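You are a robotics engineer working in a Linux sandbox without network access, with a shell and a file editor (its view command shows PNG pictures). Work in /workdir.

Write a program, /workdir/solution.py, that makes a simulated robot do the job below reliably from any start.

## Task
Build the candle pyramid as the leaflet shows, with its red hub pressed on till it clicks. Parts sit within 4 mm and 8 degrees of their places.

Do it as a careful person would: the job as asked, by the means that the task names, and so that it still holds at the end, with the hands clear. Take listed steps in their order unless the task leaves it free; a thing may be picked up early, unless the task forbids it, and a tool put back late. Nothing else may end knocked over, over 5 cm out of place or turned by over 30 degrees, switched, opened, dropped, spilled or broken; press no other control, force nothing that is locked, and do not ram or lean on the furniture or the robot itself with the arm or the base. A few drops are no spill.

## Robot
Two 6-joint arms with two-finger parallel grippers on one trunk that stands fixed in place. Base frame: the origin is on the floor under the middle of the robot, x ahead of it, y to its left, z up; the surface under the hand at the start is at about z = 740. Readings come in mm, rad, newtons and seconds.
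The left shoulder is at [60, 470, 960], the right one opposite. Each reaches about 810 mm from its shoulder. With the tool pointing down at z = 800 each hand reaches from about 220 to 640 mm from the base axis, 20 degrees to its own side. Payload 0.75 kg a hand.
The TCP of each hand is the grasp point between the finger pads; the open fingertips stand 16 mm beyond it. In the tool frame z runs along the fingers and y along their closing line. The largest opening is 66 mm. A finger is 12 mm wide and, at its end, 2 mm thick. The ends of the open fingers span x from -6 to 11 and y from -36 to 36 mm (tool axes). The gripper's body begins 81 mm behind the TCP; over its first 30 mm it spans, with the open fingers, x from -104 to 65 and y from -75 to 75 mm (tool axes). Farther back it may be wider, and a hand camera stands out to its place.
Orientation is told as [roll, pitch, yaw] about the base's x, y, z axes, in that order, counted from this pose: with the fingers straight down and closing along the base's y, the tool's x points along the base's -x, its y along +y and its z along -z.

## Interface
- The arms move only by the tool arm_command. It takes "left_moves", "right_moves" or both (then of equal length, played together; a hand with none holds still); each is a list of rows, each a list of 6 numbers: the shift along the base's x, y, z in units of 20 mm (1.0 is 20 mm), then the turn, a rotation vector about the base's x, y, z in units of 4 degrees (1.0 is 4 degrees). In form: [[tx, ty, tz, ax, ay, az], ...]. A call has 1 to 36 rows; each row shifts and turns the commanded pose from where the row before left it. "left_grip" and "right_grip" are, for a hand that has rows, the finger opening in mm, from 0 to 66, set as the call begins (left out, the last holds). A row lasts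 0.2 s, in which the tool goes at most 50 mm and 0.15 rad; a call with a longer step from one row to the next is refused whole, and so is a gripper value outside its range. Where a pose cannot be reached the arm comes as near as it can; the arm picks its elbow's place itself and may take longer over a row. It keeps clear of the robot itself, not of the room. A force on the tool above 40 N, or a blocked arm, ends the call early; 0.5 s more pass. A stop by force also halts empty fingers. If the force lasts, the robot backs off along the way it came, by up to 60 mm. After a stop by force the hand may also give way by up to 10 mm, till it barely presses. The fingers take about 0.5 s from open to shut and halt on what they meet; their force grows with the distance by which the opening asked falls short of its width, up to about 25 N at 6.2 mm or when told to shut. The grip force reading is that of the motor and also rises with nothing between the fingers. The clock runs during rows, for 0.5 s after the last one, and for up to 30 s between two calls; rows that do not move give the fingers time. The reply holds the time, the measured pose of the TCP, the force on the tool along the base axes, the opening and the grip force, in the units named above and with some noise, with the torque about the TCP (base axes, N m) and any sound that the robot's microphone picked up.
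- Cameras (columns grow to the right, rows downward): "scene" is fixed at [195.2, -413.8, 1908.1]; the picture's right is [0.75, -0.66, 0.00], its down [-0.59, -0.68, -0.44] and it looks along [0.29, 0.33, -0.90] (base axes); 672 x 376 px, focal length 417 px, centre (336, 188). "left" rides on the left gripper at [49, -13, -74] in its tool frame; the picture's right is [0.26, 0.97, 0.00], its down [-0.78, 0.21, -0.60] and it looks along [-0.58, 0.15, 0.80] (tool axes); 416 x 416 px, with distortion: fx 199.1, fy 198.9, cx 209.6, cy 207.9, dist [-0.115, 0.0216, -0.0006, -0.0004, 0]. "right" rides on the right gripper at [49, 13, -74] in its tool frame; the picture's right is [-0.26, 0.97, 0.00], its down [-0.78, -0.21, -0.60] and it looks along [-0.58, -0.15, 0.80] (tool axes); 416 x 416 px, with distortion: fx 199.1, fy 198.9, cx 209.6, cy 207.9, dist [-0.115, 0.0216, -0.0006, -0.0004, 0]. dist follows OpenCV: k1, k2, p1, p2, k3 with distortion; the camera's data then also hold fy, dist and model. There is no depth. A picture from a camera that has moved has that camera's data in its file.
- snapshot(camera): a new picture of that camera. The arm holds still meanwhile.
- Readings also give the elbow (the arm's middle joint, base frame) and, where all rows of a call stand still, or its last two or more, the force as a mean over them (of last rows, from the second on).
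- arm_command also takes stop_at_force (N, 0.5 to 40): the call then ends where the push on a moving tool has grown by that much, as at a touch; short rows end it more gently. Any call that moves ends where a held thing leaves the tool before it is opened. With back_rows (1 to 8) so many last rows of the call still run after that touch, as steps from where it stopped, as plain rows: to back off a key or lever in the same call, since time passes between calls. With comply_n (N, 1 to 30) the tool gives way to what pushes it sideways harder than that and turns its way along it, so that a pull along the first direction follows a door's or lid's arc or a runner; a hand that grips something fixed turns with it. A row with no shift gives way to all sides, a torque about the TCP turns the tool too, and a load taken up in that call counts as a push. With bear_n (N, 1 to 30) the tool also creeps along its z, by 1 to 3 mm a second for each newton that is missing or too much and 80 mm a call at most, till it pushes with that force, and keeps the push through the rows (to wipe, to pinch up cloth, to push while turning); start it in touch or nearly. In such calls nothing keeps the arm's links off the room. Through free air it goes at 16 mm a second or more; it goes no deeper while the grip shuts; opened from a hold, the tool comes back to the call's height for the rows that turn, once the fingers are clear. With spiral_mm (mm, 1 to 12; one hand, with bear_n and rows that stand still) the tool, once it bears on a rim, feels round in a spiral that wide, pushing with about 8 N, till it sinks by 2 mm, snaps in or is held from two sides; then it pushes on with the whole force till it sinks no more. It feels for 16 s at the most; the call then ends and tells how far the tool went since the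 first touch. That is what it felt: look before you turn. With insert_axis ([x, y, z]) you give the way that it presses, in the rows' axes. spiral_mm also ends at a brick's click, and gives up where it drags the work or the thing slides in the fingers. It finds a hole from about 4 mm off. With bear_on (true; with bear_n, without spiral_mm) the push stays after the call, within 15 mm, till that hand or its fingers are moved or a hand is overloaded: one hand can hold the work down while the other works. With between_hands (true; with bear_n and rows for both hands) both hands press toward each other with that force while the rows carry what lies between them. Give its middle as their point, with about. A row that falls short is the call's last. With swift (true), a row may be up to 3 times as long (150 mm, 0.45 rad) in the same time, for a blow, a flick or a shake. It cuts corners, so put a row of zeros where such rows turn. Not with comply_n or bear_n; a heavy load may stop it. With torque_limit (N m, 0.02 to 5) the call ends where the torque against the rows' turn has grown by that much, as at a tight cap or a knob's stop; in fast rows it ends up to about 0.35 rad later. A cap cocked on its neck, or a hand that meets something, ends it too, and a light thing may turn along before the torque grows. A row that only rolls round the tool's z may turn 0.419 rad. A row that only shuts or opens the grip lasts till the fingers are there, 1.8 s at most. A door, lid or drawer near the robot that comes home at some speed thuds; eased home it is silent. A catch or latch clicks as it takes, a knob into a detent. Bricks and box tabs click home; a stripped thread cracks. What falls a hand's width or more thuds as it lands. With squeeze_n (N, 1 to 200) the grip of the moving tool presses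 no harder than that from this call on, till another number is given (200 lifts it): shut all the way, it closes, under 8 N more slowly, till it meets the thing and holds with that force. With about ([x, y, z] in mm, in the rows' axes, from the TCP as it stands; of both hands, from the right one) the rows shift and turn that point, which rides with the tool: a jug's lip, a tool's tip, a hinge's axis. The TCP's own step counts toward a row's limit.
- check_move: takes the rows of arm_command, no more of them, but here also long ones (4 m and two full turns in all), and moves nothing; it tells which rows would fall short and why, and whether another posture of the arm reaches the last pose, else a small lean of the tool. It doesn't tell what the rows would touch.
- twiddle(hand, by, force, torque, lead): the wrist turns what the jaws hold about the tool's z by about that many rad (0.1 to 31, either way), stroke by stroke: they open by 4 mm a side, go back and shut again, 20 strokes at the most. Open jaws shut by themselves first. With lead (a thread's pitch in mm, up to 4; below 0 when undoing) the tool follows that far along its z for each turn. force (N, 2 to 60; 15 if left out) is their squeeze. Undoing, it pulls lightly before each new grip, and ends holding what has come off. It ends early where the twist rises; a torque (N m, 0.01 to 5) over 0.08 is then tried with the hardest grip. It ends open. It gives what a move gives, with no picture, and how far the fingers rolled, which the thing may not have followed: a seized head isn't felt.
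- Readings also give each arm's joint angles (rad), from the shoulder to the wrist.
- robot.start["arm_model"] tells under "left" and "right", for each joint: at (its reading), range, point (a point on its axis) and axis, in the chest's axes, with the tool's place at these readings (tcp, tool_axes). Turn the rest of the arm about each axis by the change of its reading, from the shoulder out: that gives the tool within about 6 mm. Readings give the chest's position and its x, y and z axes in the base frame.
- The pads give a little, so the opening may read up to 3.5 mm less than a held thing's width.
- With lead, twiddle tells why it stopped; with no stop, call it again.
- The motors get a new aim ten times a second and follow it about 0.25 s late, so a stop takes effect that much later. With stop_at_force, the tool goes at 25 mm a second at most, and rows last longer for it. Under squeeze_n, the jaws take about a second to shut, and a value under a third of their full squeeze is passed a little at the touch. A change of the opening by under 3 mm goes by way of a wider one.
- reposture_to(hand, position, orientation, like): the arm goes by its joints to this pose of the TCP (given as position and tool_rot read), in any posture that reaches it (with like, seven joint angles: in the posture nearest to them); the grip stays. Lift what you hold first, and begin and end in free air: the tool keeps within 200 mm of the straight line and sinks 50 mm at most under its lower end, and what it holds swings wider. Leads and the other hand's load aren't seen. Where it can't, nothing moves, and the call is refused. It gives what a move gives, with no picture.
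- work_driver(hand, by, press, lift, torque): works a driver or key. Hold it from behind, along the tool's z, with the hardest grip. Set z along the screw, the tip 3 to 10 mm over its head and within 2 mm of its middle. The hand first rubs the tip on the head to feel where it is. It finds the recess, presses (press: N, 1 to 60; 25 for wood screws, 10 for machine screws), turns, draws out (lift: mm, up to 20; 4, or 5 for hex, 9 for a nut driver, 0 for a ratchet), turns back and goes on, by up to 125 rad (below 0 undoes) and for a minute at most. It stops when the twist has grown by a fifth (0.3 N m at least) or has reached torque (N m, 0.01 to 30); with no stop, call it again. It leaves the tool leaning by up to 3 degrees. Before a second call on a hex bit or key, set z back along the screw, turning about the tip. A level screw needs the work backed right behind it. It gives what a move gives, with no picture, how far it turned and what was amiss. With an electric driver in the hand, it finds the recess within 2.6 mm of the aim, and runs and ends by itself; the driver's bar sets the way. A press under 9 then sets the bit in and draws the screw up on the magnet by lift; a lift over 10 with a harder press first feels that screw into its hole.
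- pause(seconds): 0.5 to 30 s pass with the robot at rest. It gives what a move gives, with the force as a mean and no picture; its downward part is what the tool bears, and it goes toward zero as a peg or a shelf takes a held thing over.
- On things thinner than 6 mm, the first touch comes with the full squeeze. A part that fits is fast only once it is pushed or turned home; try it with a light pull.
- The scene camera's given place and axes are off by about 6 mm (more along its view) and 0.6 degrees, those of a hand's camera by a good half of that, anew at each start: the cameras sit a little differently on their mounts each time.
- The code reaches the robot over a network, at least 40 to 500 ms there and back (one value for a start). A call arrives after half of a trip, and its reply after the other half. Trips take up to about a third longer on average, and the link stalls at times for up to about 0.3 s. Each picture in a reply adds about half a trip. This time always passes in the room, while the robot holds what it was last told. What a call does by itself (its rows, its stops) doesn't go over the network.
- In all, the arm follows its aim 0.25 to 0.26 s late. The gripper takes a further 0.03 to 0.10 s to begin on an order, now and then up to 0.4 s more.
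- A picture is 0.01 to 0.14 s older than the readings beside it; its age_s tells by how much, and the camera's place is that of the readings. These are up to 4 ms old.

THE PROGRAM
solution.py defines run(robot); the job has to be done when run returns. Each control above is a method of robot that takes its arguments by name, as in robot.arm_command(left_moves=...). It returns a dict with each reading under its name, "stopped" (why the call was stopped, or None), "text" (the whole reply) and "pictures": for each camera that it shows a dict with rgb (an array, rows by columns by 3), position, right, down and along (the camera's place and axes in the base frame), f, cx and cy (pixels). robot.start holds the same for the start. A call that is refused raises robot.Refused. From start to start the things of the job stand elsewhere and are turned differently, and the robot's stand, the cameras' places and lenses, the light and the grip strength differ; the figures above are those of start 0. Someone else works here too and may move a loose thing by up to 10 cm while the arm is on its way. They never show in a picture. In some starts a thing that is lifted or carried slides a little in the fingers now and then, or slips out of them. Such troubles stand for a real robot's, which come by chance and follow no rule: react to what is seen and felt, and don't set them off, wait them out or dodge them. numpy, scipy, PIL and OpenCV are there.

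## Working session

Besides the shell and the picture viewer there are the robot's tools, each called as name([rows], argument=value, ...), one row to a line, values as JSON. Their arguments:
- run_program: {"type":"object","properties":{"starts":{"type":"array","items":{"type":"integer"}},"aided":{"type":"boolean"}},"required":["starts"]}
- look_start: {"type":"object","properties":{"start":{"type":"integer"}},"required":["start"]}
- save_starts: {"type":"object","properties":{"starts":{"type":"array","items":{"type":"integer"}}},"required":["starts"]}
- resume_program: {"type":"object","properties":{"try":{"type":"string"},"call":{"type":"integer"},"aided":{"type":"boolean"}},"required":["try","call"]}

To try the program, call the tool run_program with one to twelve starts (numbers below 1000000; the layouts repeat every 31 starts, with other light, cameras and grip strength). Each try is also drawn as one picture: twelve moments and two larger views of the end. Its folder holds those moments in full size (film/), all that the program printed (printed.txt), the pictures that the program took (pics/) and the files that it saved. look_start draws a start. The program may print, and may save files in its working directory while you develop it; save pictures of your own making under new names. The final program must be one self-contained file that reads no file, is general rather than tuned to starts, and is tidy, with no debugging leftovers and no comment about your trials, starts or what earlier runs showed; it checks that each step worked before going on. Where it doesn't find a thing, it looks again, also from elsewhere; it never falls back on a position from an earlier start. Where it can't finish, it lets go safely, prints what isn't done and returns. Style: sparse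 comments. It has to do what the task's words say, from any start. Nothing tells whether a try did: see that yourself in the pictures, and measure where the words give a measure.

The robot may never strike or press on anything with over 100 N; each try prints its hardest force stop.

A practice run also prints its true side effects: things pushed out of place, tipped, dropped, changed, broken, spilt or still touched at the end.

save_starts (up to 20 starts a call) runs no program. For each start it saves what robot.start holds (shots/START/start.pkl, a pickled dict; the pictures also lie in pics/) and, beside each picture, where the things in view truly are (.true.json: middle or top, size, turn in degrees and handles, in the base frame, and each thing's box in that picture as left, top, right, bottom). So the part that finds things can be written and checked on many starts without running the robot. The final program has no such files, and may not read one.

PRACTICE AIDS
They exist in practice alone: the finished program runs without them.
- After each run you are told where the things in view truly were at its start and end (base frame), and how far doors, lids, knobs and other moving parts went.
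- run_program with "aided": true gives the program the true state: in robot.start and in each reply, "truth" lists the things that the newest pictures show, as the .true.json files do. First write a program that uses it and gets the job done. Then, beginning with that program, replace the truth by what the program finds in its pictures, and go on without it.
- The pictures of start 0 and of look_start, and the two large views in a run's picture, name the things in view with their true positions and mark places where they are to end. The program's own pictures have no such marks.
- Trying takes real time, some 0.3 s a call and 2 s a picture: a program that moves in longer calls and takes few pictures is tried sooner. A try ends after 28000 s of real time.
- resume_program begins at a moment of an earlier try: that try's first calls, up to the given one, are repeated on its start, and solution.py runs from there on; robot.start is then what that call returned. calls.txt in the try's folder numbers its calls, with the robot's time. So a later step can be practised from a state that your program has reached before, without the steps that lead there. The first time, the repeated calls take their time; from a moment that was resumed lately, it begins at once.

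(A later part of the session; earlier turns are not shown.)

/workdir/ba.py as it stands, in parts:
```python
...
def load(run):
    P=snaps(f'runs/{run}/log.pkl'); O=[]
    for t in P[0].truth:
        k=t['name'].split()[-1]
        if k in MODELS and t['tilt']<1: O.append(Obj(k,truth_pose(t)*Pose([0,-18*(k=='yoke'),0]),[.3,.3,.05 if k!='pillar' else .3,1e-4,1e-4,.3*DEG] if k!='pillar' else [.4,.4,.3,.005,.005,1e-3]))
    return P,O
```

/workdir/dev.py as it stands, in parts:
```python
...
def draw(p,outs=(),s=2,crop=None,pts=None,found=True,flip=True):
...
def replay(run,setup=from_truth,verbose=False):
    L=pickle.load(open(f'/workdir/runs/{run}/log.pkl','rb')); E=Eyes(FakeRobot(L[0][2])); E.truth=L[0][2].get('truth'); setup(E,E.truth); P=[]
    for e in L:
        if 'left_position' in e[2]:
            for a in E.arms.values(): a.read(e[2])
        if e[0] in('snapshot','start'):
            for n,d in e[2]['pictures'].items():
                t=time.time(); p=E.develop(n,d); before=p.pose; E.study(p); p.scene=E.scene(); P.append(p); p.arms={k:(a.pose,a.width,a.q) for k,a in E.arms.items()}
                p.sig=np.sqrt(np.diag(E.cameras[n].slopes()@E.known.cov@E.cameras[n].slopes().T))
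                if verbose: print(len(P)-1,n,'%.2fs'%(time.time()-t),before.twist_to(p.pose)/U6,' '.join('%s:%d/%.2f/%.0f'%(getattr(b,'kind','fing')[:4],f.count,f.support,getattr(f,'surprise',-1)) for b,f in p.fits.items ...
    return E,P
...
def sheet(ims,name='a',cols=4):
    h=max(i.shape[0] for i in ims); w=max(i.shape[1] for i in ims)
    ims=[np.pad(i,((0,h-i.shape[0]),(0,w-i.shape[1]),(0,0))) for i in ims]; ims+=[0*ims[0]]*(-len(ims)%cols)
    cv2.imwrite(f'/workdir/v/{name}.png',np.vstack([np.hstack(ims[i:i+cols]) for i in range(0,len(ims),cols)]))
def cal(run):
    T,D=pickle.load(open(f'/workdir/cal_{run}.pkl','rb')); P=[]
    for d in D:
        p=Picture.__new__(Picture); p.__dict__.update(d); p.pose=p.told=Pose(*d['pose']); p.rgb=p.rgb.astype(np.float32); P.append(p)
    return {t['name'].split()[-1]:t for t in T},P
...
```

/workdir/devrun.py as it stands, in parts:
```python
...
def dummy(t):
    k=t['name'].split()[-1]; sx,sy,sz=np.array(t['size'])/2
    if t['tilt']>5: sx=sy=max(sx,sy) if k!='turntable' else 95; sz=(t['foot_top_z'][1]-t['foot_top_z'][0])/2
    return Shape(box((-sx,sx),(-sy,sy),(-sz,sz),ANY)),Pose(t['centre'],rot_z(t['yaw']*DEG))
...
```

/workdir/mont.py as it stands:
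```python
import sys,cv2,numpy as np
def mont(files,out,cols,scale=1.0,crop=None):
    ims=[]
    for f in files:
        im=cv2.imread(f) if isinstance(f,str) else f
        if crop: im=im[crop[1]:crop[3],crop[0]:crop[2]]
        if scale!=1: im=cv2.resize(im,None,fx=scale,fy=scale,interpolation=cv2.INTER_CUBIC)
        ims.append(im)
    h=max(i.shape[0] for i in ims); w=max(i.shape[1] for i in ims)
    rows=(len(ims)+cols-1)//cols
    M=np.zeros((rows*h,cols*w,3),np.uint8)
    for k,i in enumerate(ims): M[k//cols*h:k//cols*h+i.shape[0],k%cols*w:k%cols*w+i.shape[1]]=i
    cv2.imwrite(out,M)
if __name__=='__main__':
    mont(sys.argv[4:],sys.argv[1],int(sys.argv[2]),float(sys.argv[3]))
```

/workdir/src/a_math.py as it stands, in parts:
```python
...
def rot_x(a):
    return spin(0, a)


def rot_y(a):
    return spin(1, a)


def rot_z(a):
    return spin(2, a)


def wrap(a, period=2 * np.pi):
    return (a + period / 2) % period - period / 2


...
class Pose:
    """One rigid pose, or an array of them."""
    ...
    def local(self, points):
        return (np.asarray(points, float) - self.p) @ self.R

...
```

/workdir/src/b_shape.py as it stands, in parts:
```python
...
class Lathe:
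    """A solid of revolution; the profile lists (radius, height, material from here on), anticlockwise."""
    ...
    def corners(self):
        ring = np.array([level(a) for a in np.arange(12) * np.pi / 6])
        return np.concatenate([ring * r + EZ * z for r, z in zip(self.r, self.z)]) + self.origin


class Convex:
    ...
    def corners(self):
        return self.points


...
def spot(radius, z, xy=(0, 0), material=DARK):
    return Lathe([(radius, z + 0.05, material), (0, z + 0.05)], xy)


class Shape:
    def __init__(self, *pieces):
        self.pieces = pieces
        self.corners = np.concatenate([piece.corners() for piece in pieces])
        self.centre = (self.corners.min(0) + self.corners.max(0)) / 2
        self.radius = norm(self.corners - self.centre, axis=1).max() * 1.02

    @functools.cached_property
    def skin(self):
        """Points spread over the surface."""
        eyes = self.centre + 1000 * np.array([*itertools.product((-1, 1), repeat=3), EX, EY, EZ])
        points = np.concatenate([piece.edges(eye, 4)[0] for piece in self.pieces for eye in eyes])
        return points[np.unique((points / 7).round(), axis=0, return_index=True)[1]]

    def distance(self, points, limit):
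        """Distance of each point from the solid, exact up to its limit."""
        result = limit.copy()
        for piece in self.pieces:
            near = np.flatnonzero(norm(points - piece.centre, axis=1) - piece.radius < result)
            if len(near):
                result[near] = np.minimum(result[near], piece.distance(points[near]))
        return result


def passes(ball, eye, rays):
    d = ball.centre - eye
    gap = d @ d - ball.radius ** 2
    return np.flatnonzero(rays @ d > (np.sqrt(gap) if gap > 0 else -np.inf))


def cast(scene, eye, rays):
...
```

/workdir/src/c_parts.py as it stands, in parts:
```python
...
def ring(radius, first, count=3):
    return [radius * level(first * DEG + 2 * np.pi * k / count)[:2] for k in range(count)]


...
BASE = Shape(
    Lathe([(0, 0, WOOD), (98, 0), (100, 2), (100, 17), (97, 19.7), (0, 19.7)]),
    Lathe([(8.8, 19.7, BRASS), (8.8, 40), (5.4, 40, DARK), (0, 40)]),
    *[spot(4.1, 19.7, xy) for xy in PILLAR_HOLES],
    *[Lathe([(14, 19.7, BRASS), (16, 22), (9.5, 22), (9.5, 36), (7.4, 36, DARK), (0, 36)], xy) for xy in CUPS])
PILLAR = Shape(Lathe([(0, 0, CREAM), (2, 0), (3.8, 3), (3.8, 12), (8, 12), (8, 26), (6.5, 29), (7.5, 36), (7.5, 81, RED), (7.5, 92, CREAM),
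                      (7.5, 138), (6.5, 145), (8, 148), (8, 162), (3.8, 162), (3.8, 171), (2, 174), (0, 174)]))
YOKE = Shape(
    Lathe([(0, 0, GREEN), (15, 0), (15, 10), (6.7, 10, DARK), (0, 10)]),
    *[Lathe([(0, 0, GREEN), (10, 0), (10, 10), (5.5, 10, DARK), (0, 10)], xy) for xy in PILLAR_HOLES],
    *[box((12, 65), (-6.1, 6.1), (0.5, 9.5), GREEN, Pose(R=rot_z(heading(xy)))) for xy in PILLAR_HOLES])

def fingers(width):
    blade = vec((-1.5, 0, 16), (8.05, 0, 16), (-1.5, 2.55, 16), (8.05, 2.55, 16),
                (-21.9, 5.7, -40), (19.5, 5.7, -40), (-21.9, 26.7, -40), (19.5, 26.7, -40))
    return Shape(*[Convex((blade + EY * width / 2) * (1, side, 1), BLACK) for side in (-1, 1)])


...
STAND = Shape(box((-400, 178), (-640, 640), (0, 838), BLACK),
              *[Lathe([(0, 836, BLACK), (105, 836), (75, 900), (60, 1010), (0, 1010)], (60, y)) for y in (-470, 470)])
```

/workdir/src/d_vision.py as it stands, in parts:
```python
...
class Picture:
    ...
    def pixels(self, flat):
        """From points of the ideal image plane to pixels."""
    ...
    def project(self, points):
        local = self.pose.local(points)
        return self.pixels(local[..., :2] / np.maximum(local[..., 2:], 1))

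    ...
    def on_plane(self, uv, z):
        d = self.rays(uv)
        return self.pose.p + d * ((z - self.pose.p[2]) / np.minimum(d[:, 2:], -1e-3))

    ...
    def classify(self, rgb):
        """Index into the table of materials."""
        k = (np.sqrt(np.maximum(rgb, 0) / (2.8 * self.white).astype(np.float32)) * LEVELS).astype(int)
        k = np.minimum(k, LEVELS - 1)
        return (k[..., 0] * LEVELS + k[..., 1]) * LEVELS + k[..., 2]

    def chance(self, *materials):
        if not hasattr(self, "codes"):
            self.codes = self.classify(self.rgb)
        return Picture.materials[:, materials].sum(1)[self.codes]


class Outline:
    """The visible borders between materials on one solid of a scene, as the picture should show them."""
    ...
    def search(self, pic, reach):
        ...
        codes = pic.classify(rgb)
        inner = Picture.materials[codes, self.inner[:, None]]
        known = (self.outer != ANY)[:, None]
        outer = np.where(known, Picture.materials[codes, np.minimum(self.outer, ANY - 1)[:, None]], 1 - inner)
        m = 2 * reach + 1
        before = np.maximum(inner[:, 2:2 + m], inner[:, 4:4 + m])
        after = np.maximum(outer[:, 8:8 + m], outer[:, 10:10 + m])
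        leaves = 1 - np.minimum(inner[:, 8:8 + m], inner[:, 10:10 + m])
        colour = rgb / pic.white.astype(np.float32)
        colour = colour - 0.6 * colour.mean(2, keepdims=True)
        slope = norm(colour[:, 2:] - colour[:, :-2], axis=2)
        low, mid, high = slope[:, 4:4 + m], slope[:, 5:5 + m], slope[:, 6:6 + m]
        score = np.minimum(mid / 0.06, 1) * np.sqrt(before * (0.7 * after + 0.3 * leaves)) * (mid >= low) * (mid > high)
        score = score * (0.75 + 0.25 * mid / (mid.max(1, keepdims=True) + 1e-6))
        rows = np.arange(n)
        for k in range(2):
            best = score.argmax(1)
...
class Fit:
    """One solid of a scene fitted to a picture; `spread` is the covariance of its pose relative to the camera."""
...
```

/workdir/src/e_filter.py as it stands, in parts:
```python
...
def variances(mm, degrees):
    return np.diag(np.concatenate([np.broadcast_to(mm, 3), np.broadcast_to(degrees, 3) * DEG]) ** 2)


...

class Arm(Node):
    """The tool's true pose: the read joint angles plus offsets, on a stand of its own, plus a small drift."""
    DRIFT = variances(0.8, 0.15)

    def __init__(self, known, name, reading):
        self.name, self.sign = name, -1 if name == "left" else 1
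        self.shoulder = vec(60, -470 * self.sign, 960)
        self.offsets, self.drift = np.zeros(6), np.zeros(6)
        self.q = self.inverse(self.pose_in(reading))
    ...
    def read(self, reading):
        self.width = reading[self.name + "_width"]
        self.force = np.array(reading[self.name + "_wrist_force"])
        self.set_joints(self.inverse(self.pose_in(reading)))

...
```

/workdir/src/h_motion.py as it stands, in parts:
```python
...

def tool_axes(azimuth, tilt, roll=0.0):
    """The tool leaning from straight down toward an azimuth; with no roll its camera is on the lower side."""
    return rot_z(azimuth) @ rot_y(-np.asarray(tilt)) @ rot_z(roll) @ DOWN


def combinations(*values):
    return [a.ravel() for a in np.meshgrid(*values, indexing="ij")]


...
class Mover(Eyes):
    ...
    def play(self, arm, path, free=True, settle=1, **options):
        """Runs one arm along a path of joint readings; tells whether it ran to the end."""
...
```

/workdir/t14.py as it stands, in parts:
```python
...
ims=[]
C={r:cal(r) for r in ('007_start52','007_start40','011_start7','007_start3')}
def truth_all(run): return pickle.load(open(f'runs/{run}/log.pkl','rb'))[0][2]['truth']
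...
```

View /workdir/v/a.png

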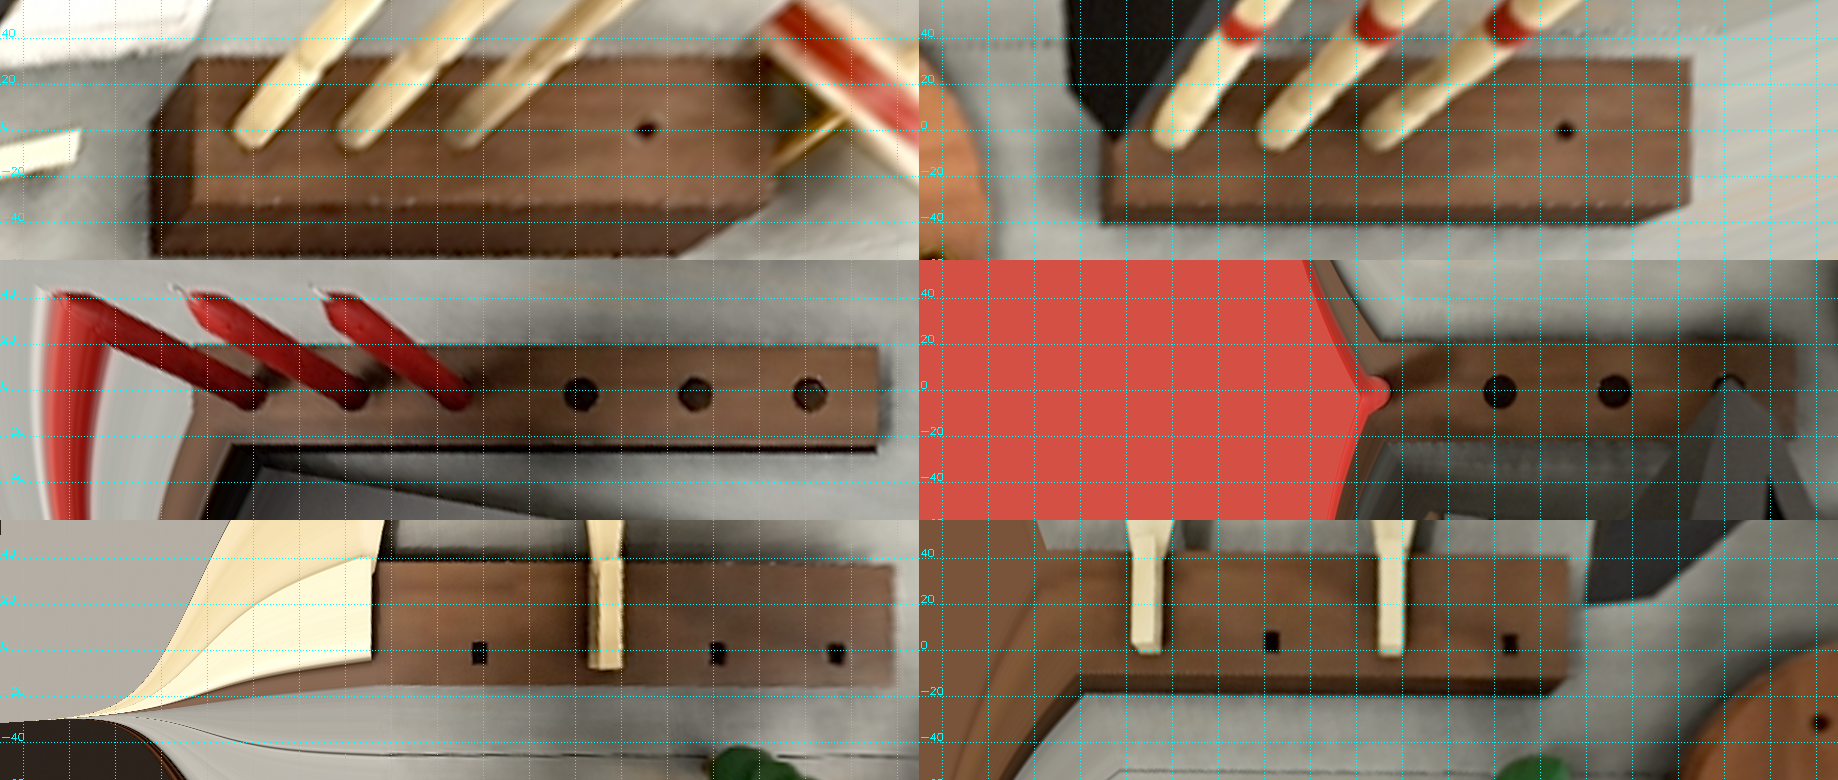

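```bash
cd /workdir; python - <<'E'
s=open('src/c_parts.py').read()
a=s.index('def fingers(')
s=s[:a]+'''TREE_HOLES = ring(35.5, 0)
TURNTABLE = Shape(
    Lathe([(0, 0, BRASS), (3, 0), (4, 1), (4, 20), (0, 20)]),
    Lathe([(0, 20, CREAM), (51, 20), (52, 21), (52, 23.5, RED), (52, 30.5, CREAM), (52, 33), (51, 34), (0, 34)]),
    Lathe([(0, 34, CREAM), (7, 34), (7, 104), (5.6, 108), (7.3, 116), (7, 121), (4, 126), (0, 126)]),
    Lathe([(0, 126, BRASS), (4, 126), (4, 196), (2.5, 208), (0, 208)]),
    *[spot(7, 34, xy) for xy in TREE_HOLES])
TREE = Shape(Lathe([(0, 0, CREAM), (6, 0), (6, 18, GREEN), (13.7, 18), (13.7, 19), (7.5, 33), (10.5, 33), (5.3, 46), (7.5, 46), (0.7, 64), (0, 64)]))
CANDLE = Shape(Lathe([(0, 0, RED), (6, 0), (7, 1), (7, 68), (2, 75), (0, 75)]))
SLOT_RADIUS = 20.5
HUB = Shape(Lathe([(0, 0, RED), (30, 0), (30, 26), (0, 26)]),
            *[box((SLOT_RADIUS - 4.5, SLOT_RADIUS + 4.5), (-3, 3), (25.9, 26.05), DARK, Pose(R=rot_z(k * np.pi / 3))) for k in range(6)])
VANE = Shape(
    box((-6, 40), (-4, 4), (0, 8), CREAM), box((-4.2, 4.2), (-2.7, 2.7), (-17, 0), CREAM),
    Convex(Pose((0, 0, 4), rot_x(35 * DEG))([(x, side * y, z) for x, y in ((36, 5), (104, 22), (108.5, 20.5), (110, 17))
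                                             for side in (-1, 1) for z in (-1.3, 1.3)]), CREAM))
RACKS = [Shape(box((-x / 2, x / 2), (-y / 2, y / 2), (0, z), RACK)) for x, y, z in ((252, 64, 26), (296, 44, 16), (300, 53, 24))]


'''+s[a:]
open('src/c_parts.py','w').write(s)

s=open('src/d_vision.py').read()
s=s.replace('''        return self.pixels(local[..., :2] / np.maximum(local[..., 2:], 1))''','''        return self.pixels(np.clip(local[..., :2] / np.maximum(local[..., 2:], 1), -3, 3))''')
s=s.replace('''        colour = rgb / pic.white''','''        light = rgb.mean(2) + 8
        darker = np.clip(3 - 3 * np.minimum(light[:, 8:8 + m], light[:, 10:10 + m]) / light[:, 3:3 + m], 0, 1)
        hole = self.outer == DARK
        after[hole] = leaves[hole] = darker[hole]
        colour = rgb / pic.white''')
s=s.replace('''    def chance(self, *materials):
        if not hasattr(self, "codes"):
            self.codes = self.classify(self.rgb)
        return Picture.materials[:, materials].sum(1)[self.codes]
''','''    @functools.cached_property
    def codes(self):
        return self.classify(self.rgb)

    def chance(self, material):
        return Picture.materials[:, material][self.codes]

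    def lookup(self, image, points, outside=0.0):
        """Values of an image of this size where the points appear."""
        uv = self.project(points).astype(np.float32).reshape(-1, points.shape[-2], 2)
        return np.concatenate([cv2.remap(image, part, None, cv2.INTER_LINEAR, borderValue=outside)
                               for part in np.split(uv, range(30000, len(uv), 30000))]).reshape(points.shape[:-1])

    def cover(self, shape, pose, grow):
        """A mask of the solid."""
        mask = np.zeros(self.size[::-1], np.uint8)
        for piece in shape.pieces:
            points = pose(piece.corners())
            points = points[self.pose.local(points)[:, 2] > 8]
            if len(points) > 2:
                cv2.fillConvexPoly(mask, cv2.convexHull(self.project(points).round().astype(np.int32)), 1)
        return cv2.dilate(mask, np.ones((2 * grow + 1,) * 2, np.uint8)) > 0
''')
open('src/d_vision.py','w').write(s)
E
cat > src/f_detect.py <<'E'


# ---------------------------------------------------------------- finding things

TABLE_AREA = vec(170, -760), vec(790, 640)


class Rest:
    """One way in which a kind of thing rests on the table, with a template to look for it."""

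    def __init__(self, kind, shape, material, key, turn=None, lift=0.0, period=360, play=(0.3, 0.3)):
        self.kind, self.shape, self.material, self.period = kind, shape, material, period * DEG
        R = np.eye(3) if turn is None else turn
        self.key = R @ vec(*key)
        self.key[2] += lift - (shape.corners @ R[2]).min()
        self.pose = Pose(self.key - R @ vec(*key) - self.key * (1, 1, 0), R)
        self.cov = variances((7, 7, play[0]), (play[1], play[1], 10))
        self.height = TABLE_Z + self.key[2]

    @functools.cached_property
    def template(self):
        """Outline points, outward normals and materials; round things are seen aslant from +x, others from above."""
        R = tool_axes(np.pi, 40 * DEG if self.period == 0 else 0.0)
        centre = self.pose(self.shape.centre)
        view = Picture("", dict(rgb=np.zeros((400, 400, 3)), f=1000, cx=200, cy=200, position=centre - 1000 * R[:, 2],
                                right=R[:, 0], down=R[:, 1], along=R[:, 2]))
        outline = Outline(view, [(self.shape, self.pose)], 0)
        rim = np.flatnonzero(outline.outer == ANY)
        rim = rim[np.linspace(0, len(rim) - 1, 32).astype(int)]
        return self.pose(outline.points[rim]), outline.normals[rim] @ R[:, :2].T, outline.inner[rim]

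    def candidates(self, pic, free, count):
        """The likeliest poses on the unexplained part of a picture."""
        maps = {m: cv2.GaussianBlur(np.where(free, pic.chance(m), np.float32(0.3)), (0, 0), 0.8) for m in {self.material, *self.template[2]}}
        v, u = np.nonzero(maps[self.material] > 0.5)
        spots = pic.on_plane(np.stack([u, v], 1), self.height)
        spots = spots[((spots[:, :2] > TABLE_AREA[0]) & (spots[:, :2] < TABLE_AREA[1])).all(1)]
        spots = spots[norm(spots - pic.pose.p, axis=1) < 3.2 * pic.f[0] * (1 if pic.name in HANDS else 2)]
        grain = 3.5 + self.shape.radius / 40
        spots = spots[np.unique((spots[:, 0] // grain) * 1000 + spots[:, 1] // grain, return_index=True)[1]] * (1, 1, 0) + EZ * TABLE_Z
        if not len(spots):
            return []
        if self.period:
            yaws = np.tile(np.arange(0, self.period - 0.01, min(12 * DEG, 9 / self.shape.radius)), (len(spots), 1))
        else:
            yaws = np.arctan2(pic.pose.p[1] - spots[:, 1], pic.pose.p[0] - spots[:, 0])[:, None]
        spots, yaws = np.repeat(spots, yaws.shape[1], 0), yaws.ravel()
        points, normals, materials = self.template
        probe = np.clip(self.shape.radius / 20, 3, 6)
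        for stride, keep in ((4, 2500), (1, 400)):
            poses, score = Pose(spots, rot_z(yaws)), 0
            for m in set(materials[::stride]):
                some = np.flatnonzero(materials[::stride] == m) * stride
                inner, outer = (pic.lookup(maps[m], poses(points[some] + way * probe * normals[some]), 0.3) for way in (-1, 1))
                score = score + (inner - outer).sum(1) * stride / len(points)
            best = np.argsort(-score)[:keep]
            spots, yaws, score = spots[best], yaws[best], score[best]
        found = []
        while len(found) < count and score.max() > 0.25:
            k = score.argmax()
            found.append((score[k], self, Pose(spots[k], rot_z(yaws[k])) * self.pose))
            alike = np.abs(wrap(yaws - yaws[k], self.period or 1e-9)) < 0.7
            score[alike & (norm(spots - spots[k], axis=1) < 0.4 * self.shape.radius + 6)] = 0
        return found

    def phased(self, pic, pose):
        """Turns a round part about its axis until its holes and cups lie where the picture lacks its own colour."""
        marks = [piece.centre + 0.6 * (piece.corners() - piece.centre) for piece in self.shape.pieces if norm(piece.centre[:2]) > 10]
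        if self.kind not in ("base", "turntable", "hub"):
            return pose
        turned = pose * Pose(R=rot_z(np.arange(0, 120, 3) * DEG))
        own = pic.chance(self.material) * np.minimum(pic.rgb.mean(2) / pic.white.mean(), 1).astype(np.float32)
        return turned[pic.lookup(own, turned(np.concatenate(marks)), 0.5).sum(1).argmin()]


RESTS = [
    Rest("base", BASE, WOOD, (0, 45, 20), period=0),
    Rest("yoke", YOKE, GREEN, (0, 10, 10), period=120),
    Rest("hub", HUB, RED, (0, 0, 26), period=0),
    Rest("turntable", TURNTABLE, CREAM, (15, 0, 34), period=0, play=(0.5, 1)),
    Rest("turntable", TURNTABLE, CREAM, (0, 20, 34), rot_y(25 * DEG), play=(3, 5)),
    *[Rest("rack", shape, RACK, (0, 12, shape.corners[:, 2].max()), period=360, play=(1, 0.3)) for shape in RACKS],
    Rest("pillar", PILLAR, RED, (0, 0, 87), lift=14, period=0, play=(0.7, 1)),
    Rest("tree", TREE, GREEN, (0, 0, 30), lift=1, period=0, play=(2, 0.7)),
    Rest("tree", TREE, GREEN, (0, 0, 30), rot_y(103 * DEG), play=(1.5, 4)),
    Rest("candle", CANDLE, RED, (0, 0, 45), lift=4, period=0, play=(1.5, 1)),
    Rest("vane", VANE, CREAM, (80, 0, 4), rot_y(9 * DEG) @ rot_x(-35 * DEG), play=(1, 2)),
    Rest("vane", VANE, CREAM, (80, 0, 4), rot_y(2 * DEG), lift=7, play=(1, 2)),
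]
COUNTS = dict(base=1, yoke=1, hub=1, turntable=1, rack=3, pillar=3, tree=3, candle=3, vane=6)


def detect(pic, scene, kind, count, area=None):
    """Up to `count` fits of a kind of thing that the scene does not hold yet."""
    free = np.ones(pic.size[::-1], bool)
    for shape, pose in scene:
        free &= ~pic.cover(shape, pose, 1)
    rests = [rest for rest in RESTS if rest.kind == kind]
    tried = sorted((c for rest in rests for c in rest.candidates(pic, free, count + 2)), key=lambda c: -c[0])
    fits = []
    for score, rest, pose in tried[:2 * count + 3]:
        pose = rest.phased(pic, pose)
        fit = Fit(pic, scene + [(rest.shape, pose)], len(scene), rest.cov)
        fit.rest, fit.score, fit.mask = rest, score, pic.cover(rest.shape, fit.pose, 0) & free
        fits.append(fit)
    found = []
    for fit in sorted(fits, key=lambda fit: -fit.support):
        if fit.support > 0.6 and fit.count > 12 and len(found) < count and (fit.mask & free).sum() > 0.6 * fit.mask.sum():
            free &= ~fit.mask
            found.append(fit)
    return found
E
python - <<'E'
s=open('/workdir/src/h_motion.py').read()
a=s.index('def tool_axes'); b=s.index('def combinations')
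f=s[a:b]; s=s[:a]+s[b:]; open('/workdir/src/h_motion.py','w').write(s)
s=open('/workdir/src/e_filter.py').read()
s=s.replace('class Arm(Node):',f+'class Arm(Node):'); open('/workdir/src/e_filter.py','w').write(s)
E
cat > t15.py <<'E'
from dev import *
ims=[]
for run in ('007_start52','007_start40','011_start7','007_start3'):
    T,P=cal(run); truth=pickle.load(open(f'runs/{run}/log.pkl','rb'))[0][2]['truth']
    p=[p for p in P if p.name=='scene'][-1]; scene=[(STAND,Pose())]; F=[]
    for k,n in COUNTS.items():
        t=time.time(); f=detect(p,scene,k,n); scene+=[(x.rest.shape,x.pose) for x in f]; F+=f
        print(k,'%.2f'%(time.time()-t),[(RESTS.index(x.rest),'%.2f %.2f'%(x.score,x.support),x.count,round(min([norm(x.pose(x.rest.shape.centre)-t['centre']) for t in truth if t['name'].endswith(k)]+[99]))) for x in f])
    ims.append(draw(p,[f.outline for f in F],1.4,found=False))
sheet(ims,cols=2)
E
python t15.py
```

```text
base 0.15 [(0, '0.52 0.95', 220, 2)]
yoke 0.17 [(1, '0.66 0.98', 126, 30)]
hub 0.07 [(2, '0.53 1.00', 50, 99)]
turntable 0.88 [(4, '0.44 0.87', 158, 4)]
rack 1.45 [(7, '0.40 0.95', 86, 99), (6, '0.38 0.91', 82, 99), (5, '0.34 0.90', 69, 99)]
pillar 0.03 []
tree 0.18 [(9, '0.51 1.00', 20, 6), (9, '0.47 1.00', 21, 4), (9, '0.40 1.00', 15, 3)]
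candle 0.02 []
vane 0.65 [(12, '0.53 1.00', 40, 99), (12, '0.38 1.00', 40, 5), (13, '0.35 1.00', 37, 5), (13, '0.28 1.00', 37, 7), (12, '0.28 1.00', 26, 20), (12, '0.41 0.97', 38, 99)]
base 0.08 [(0, '0.55 0.95', 236, 2)]
yoke 0.14 [(1, '0.62 0.93', 129, 31)]
hub 0.04 [(2, '0.64 0.96', 55, 99)]
turntable 0.47 []
rack 1.65 [(7, '0.38 0.96', 98, 99), (6, '0.38 0.91', 94, 99), (5, '0.34 0.89', 94, 99)]
pillar 0.02 []
tree 0.17 [(9, '0.48 1.00', 18, 3), (9, '0.42 1.00', 19, 3), (9, '0.57 0.90', 20, 6)]
candle 0.02 []
vane 0.81 [(12, '0.47 1.00', 46, 8), (12, '0.46 0.98', 46, 4), (13, '0.33 0.98', 44, 96), (12, '0.44 0.96', 47, 1)]
base 0.12 [(0, '0.63 0.95', 241, 1)]
yoke 0.19 [(1, '0.71 0.91', 140, 31)]
hub 0.06 [(2, '0.69 0.95', 58, 99)]
turntable 0.86 [(3, '0.49 0.79', 159, 4)]
rack 1.35 [(5, '0.35 0.97', 98, 99), (7, '0.42 0.96', 110, 99), (6, '0.36 0.92', 108, 99)]
pillar 0.02 []
tree 0.30 [(9, '0.58 1.00', 22, 5), (9, '0.46 1.00', 19, 2), (9, '0.52 0.82', 28, 4)]
candle 0.02 []
vane 0.80 [(12, '0.52 1.00', 51, 99), (12, '0.46 1.00', 45, 6), (13, '0.37 0.93', 46, 5), (12, '0.31 0.88', 34, 20), (12, '0.40 0.80', 54, 99)]
base 0.12 [(0, '0.41 0.84', 223, 3)]
yoke 0.11 [(1, '0.49 0.95', 99, 32)]
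hub 0.05 [(2, '0.44 0.90', 39, 99)]
turntable 0.93 [(3, '0.33 0.77', 146, 6)]
rack 1.18 [(5, '0.33 0.86', 72, 99)]
pillar 0.02 []
tree 0.16 [(10, '0.33 0.94', 35, 5), (10, '0.46 0.83', 35, 8)]
candle 0.02 []
vane 0.80 [(12, '0.43 1.00', 47, 5), (12, '0.31 1.00', 44, 8), (13, '0.49 0.93', 45, 97), (13, '0.46 0.91', 44, 99), (12, '0.28 0.78', 37, 99)]
```

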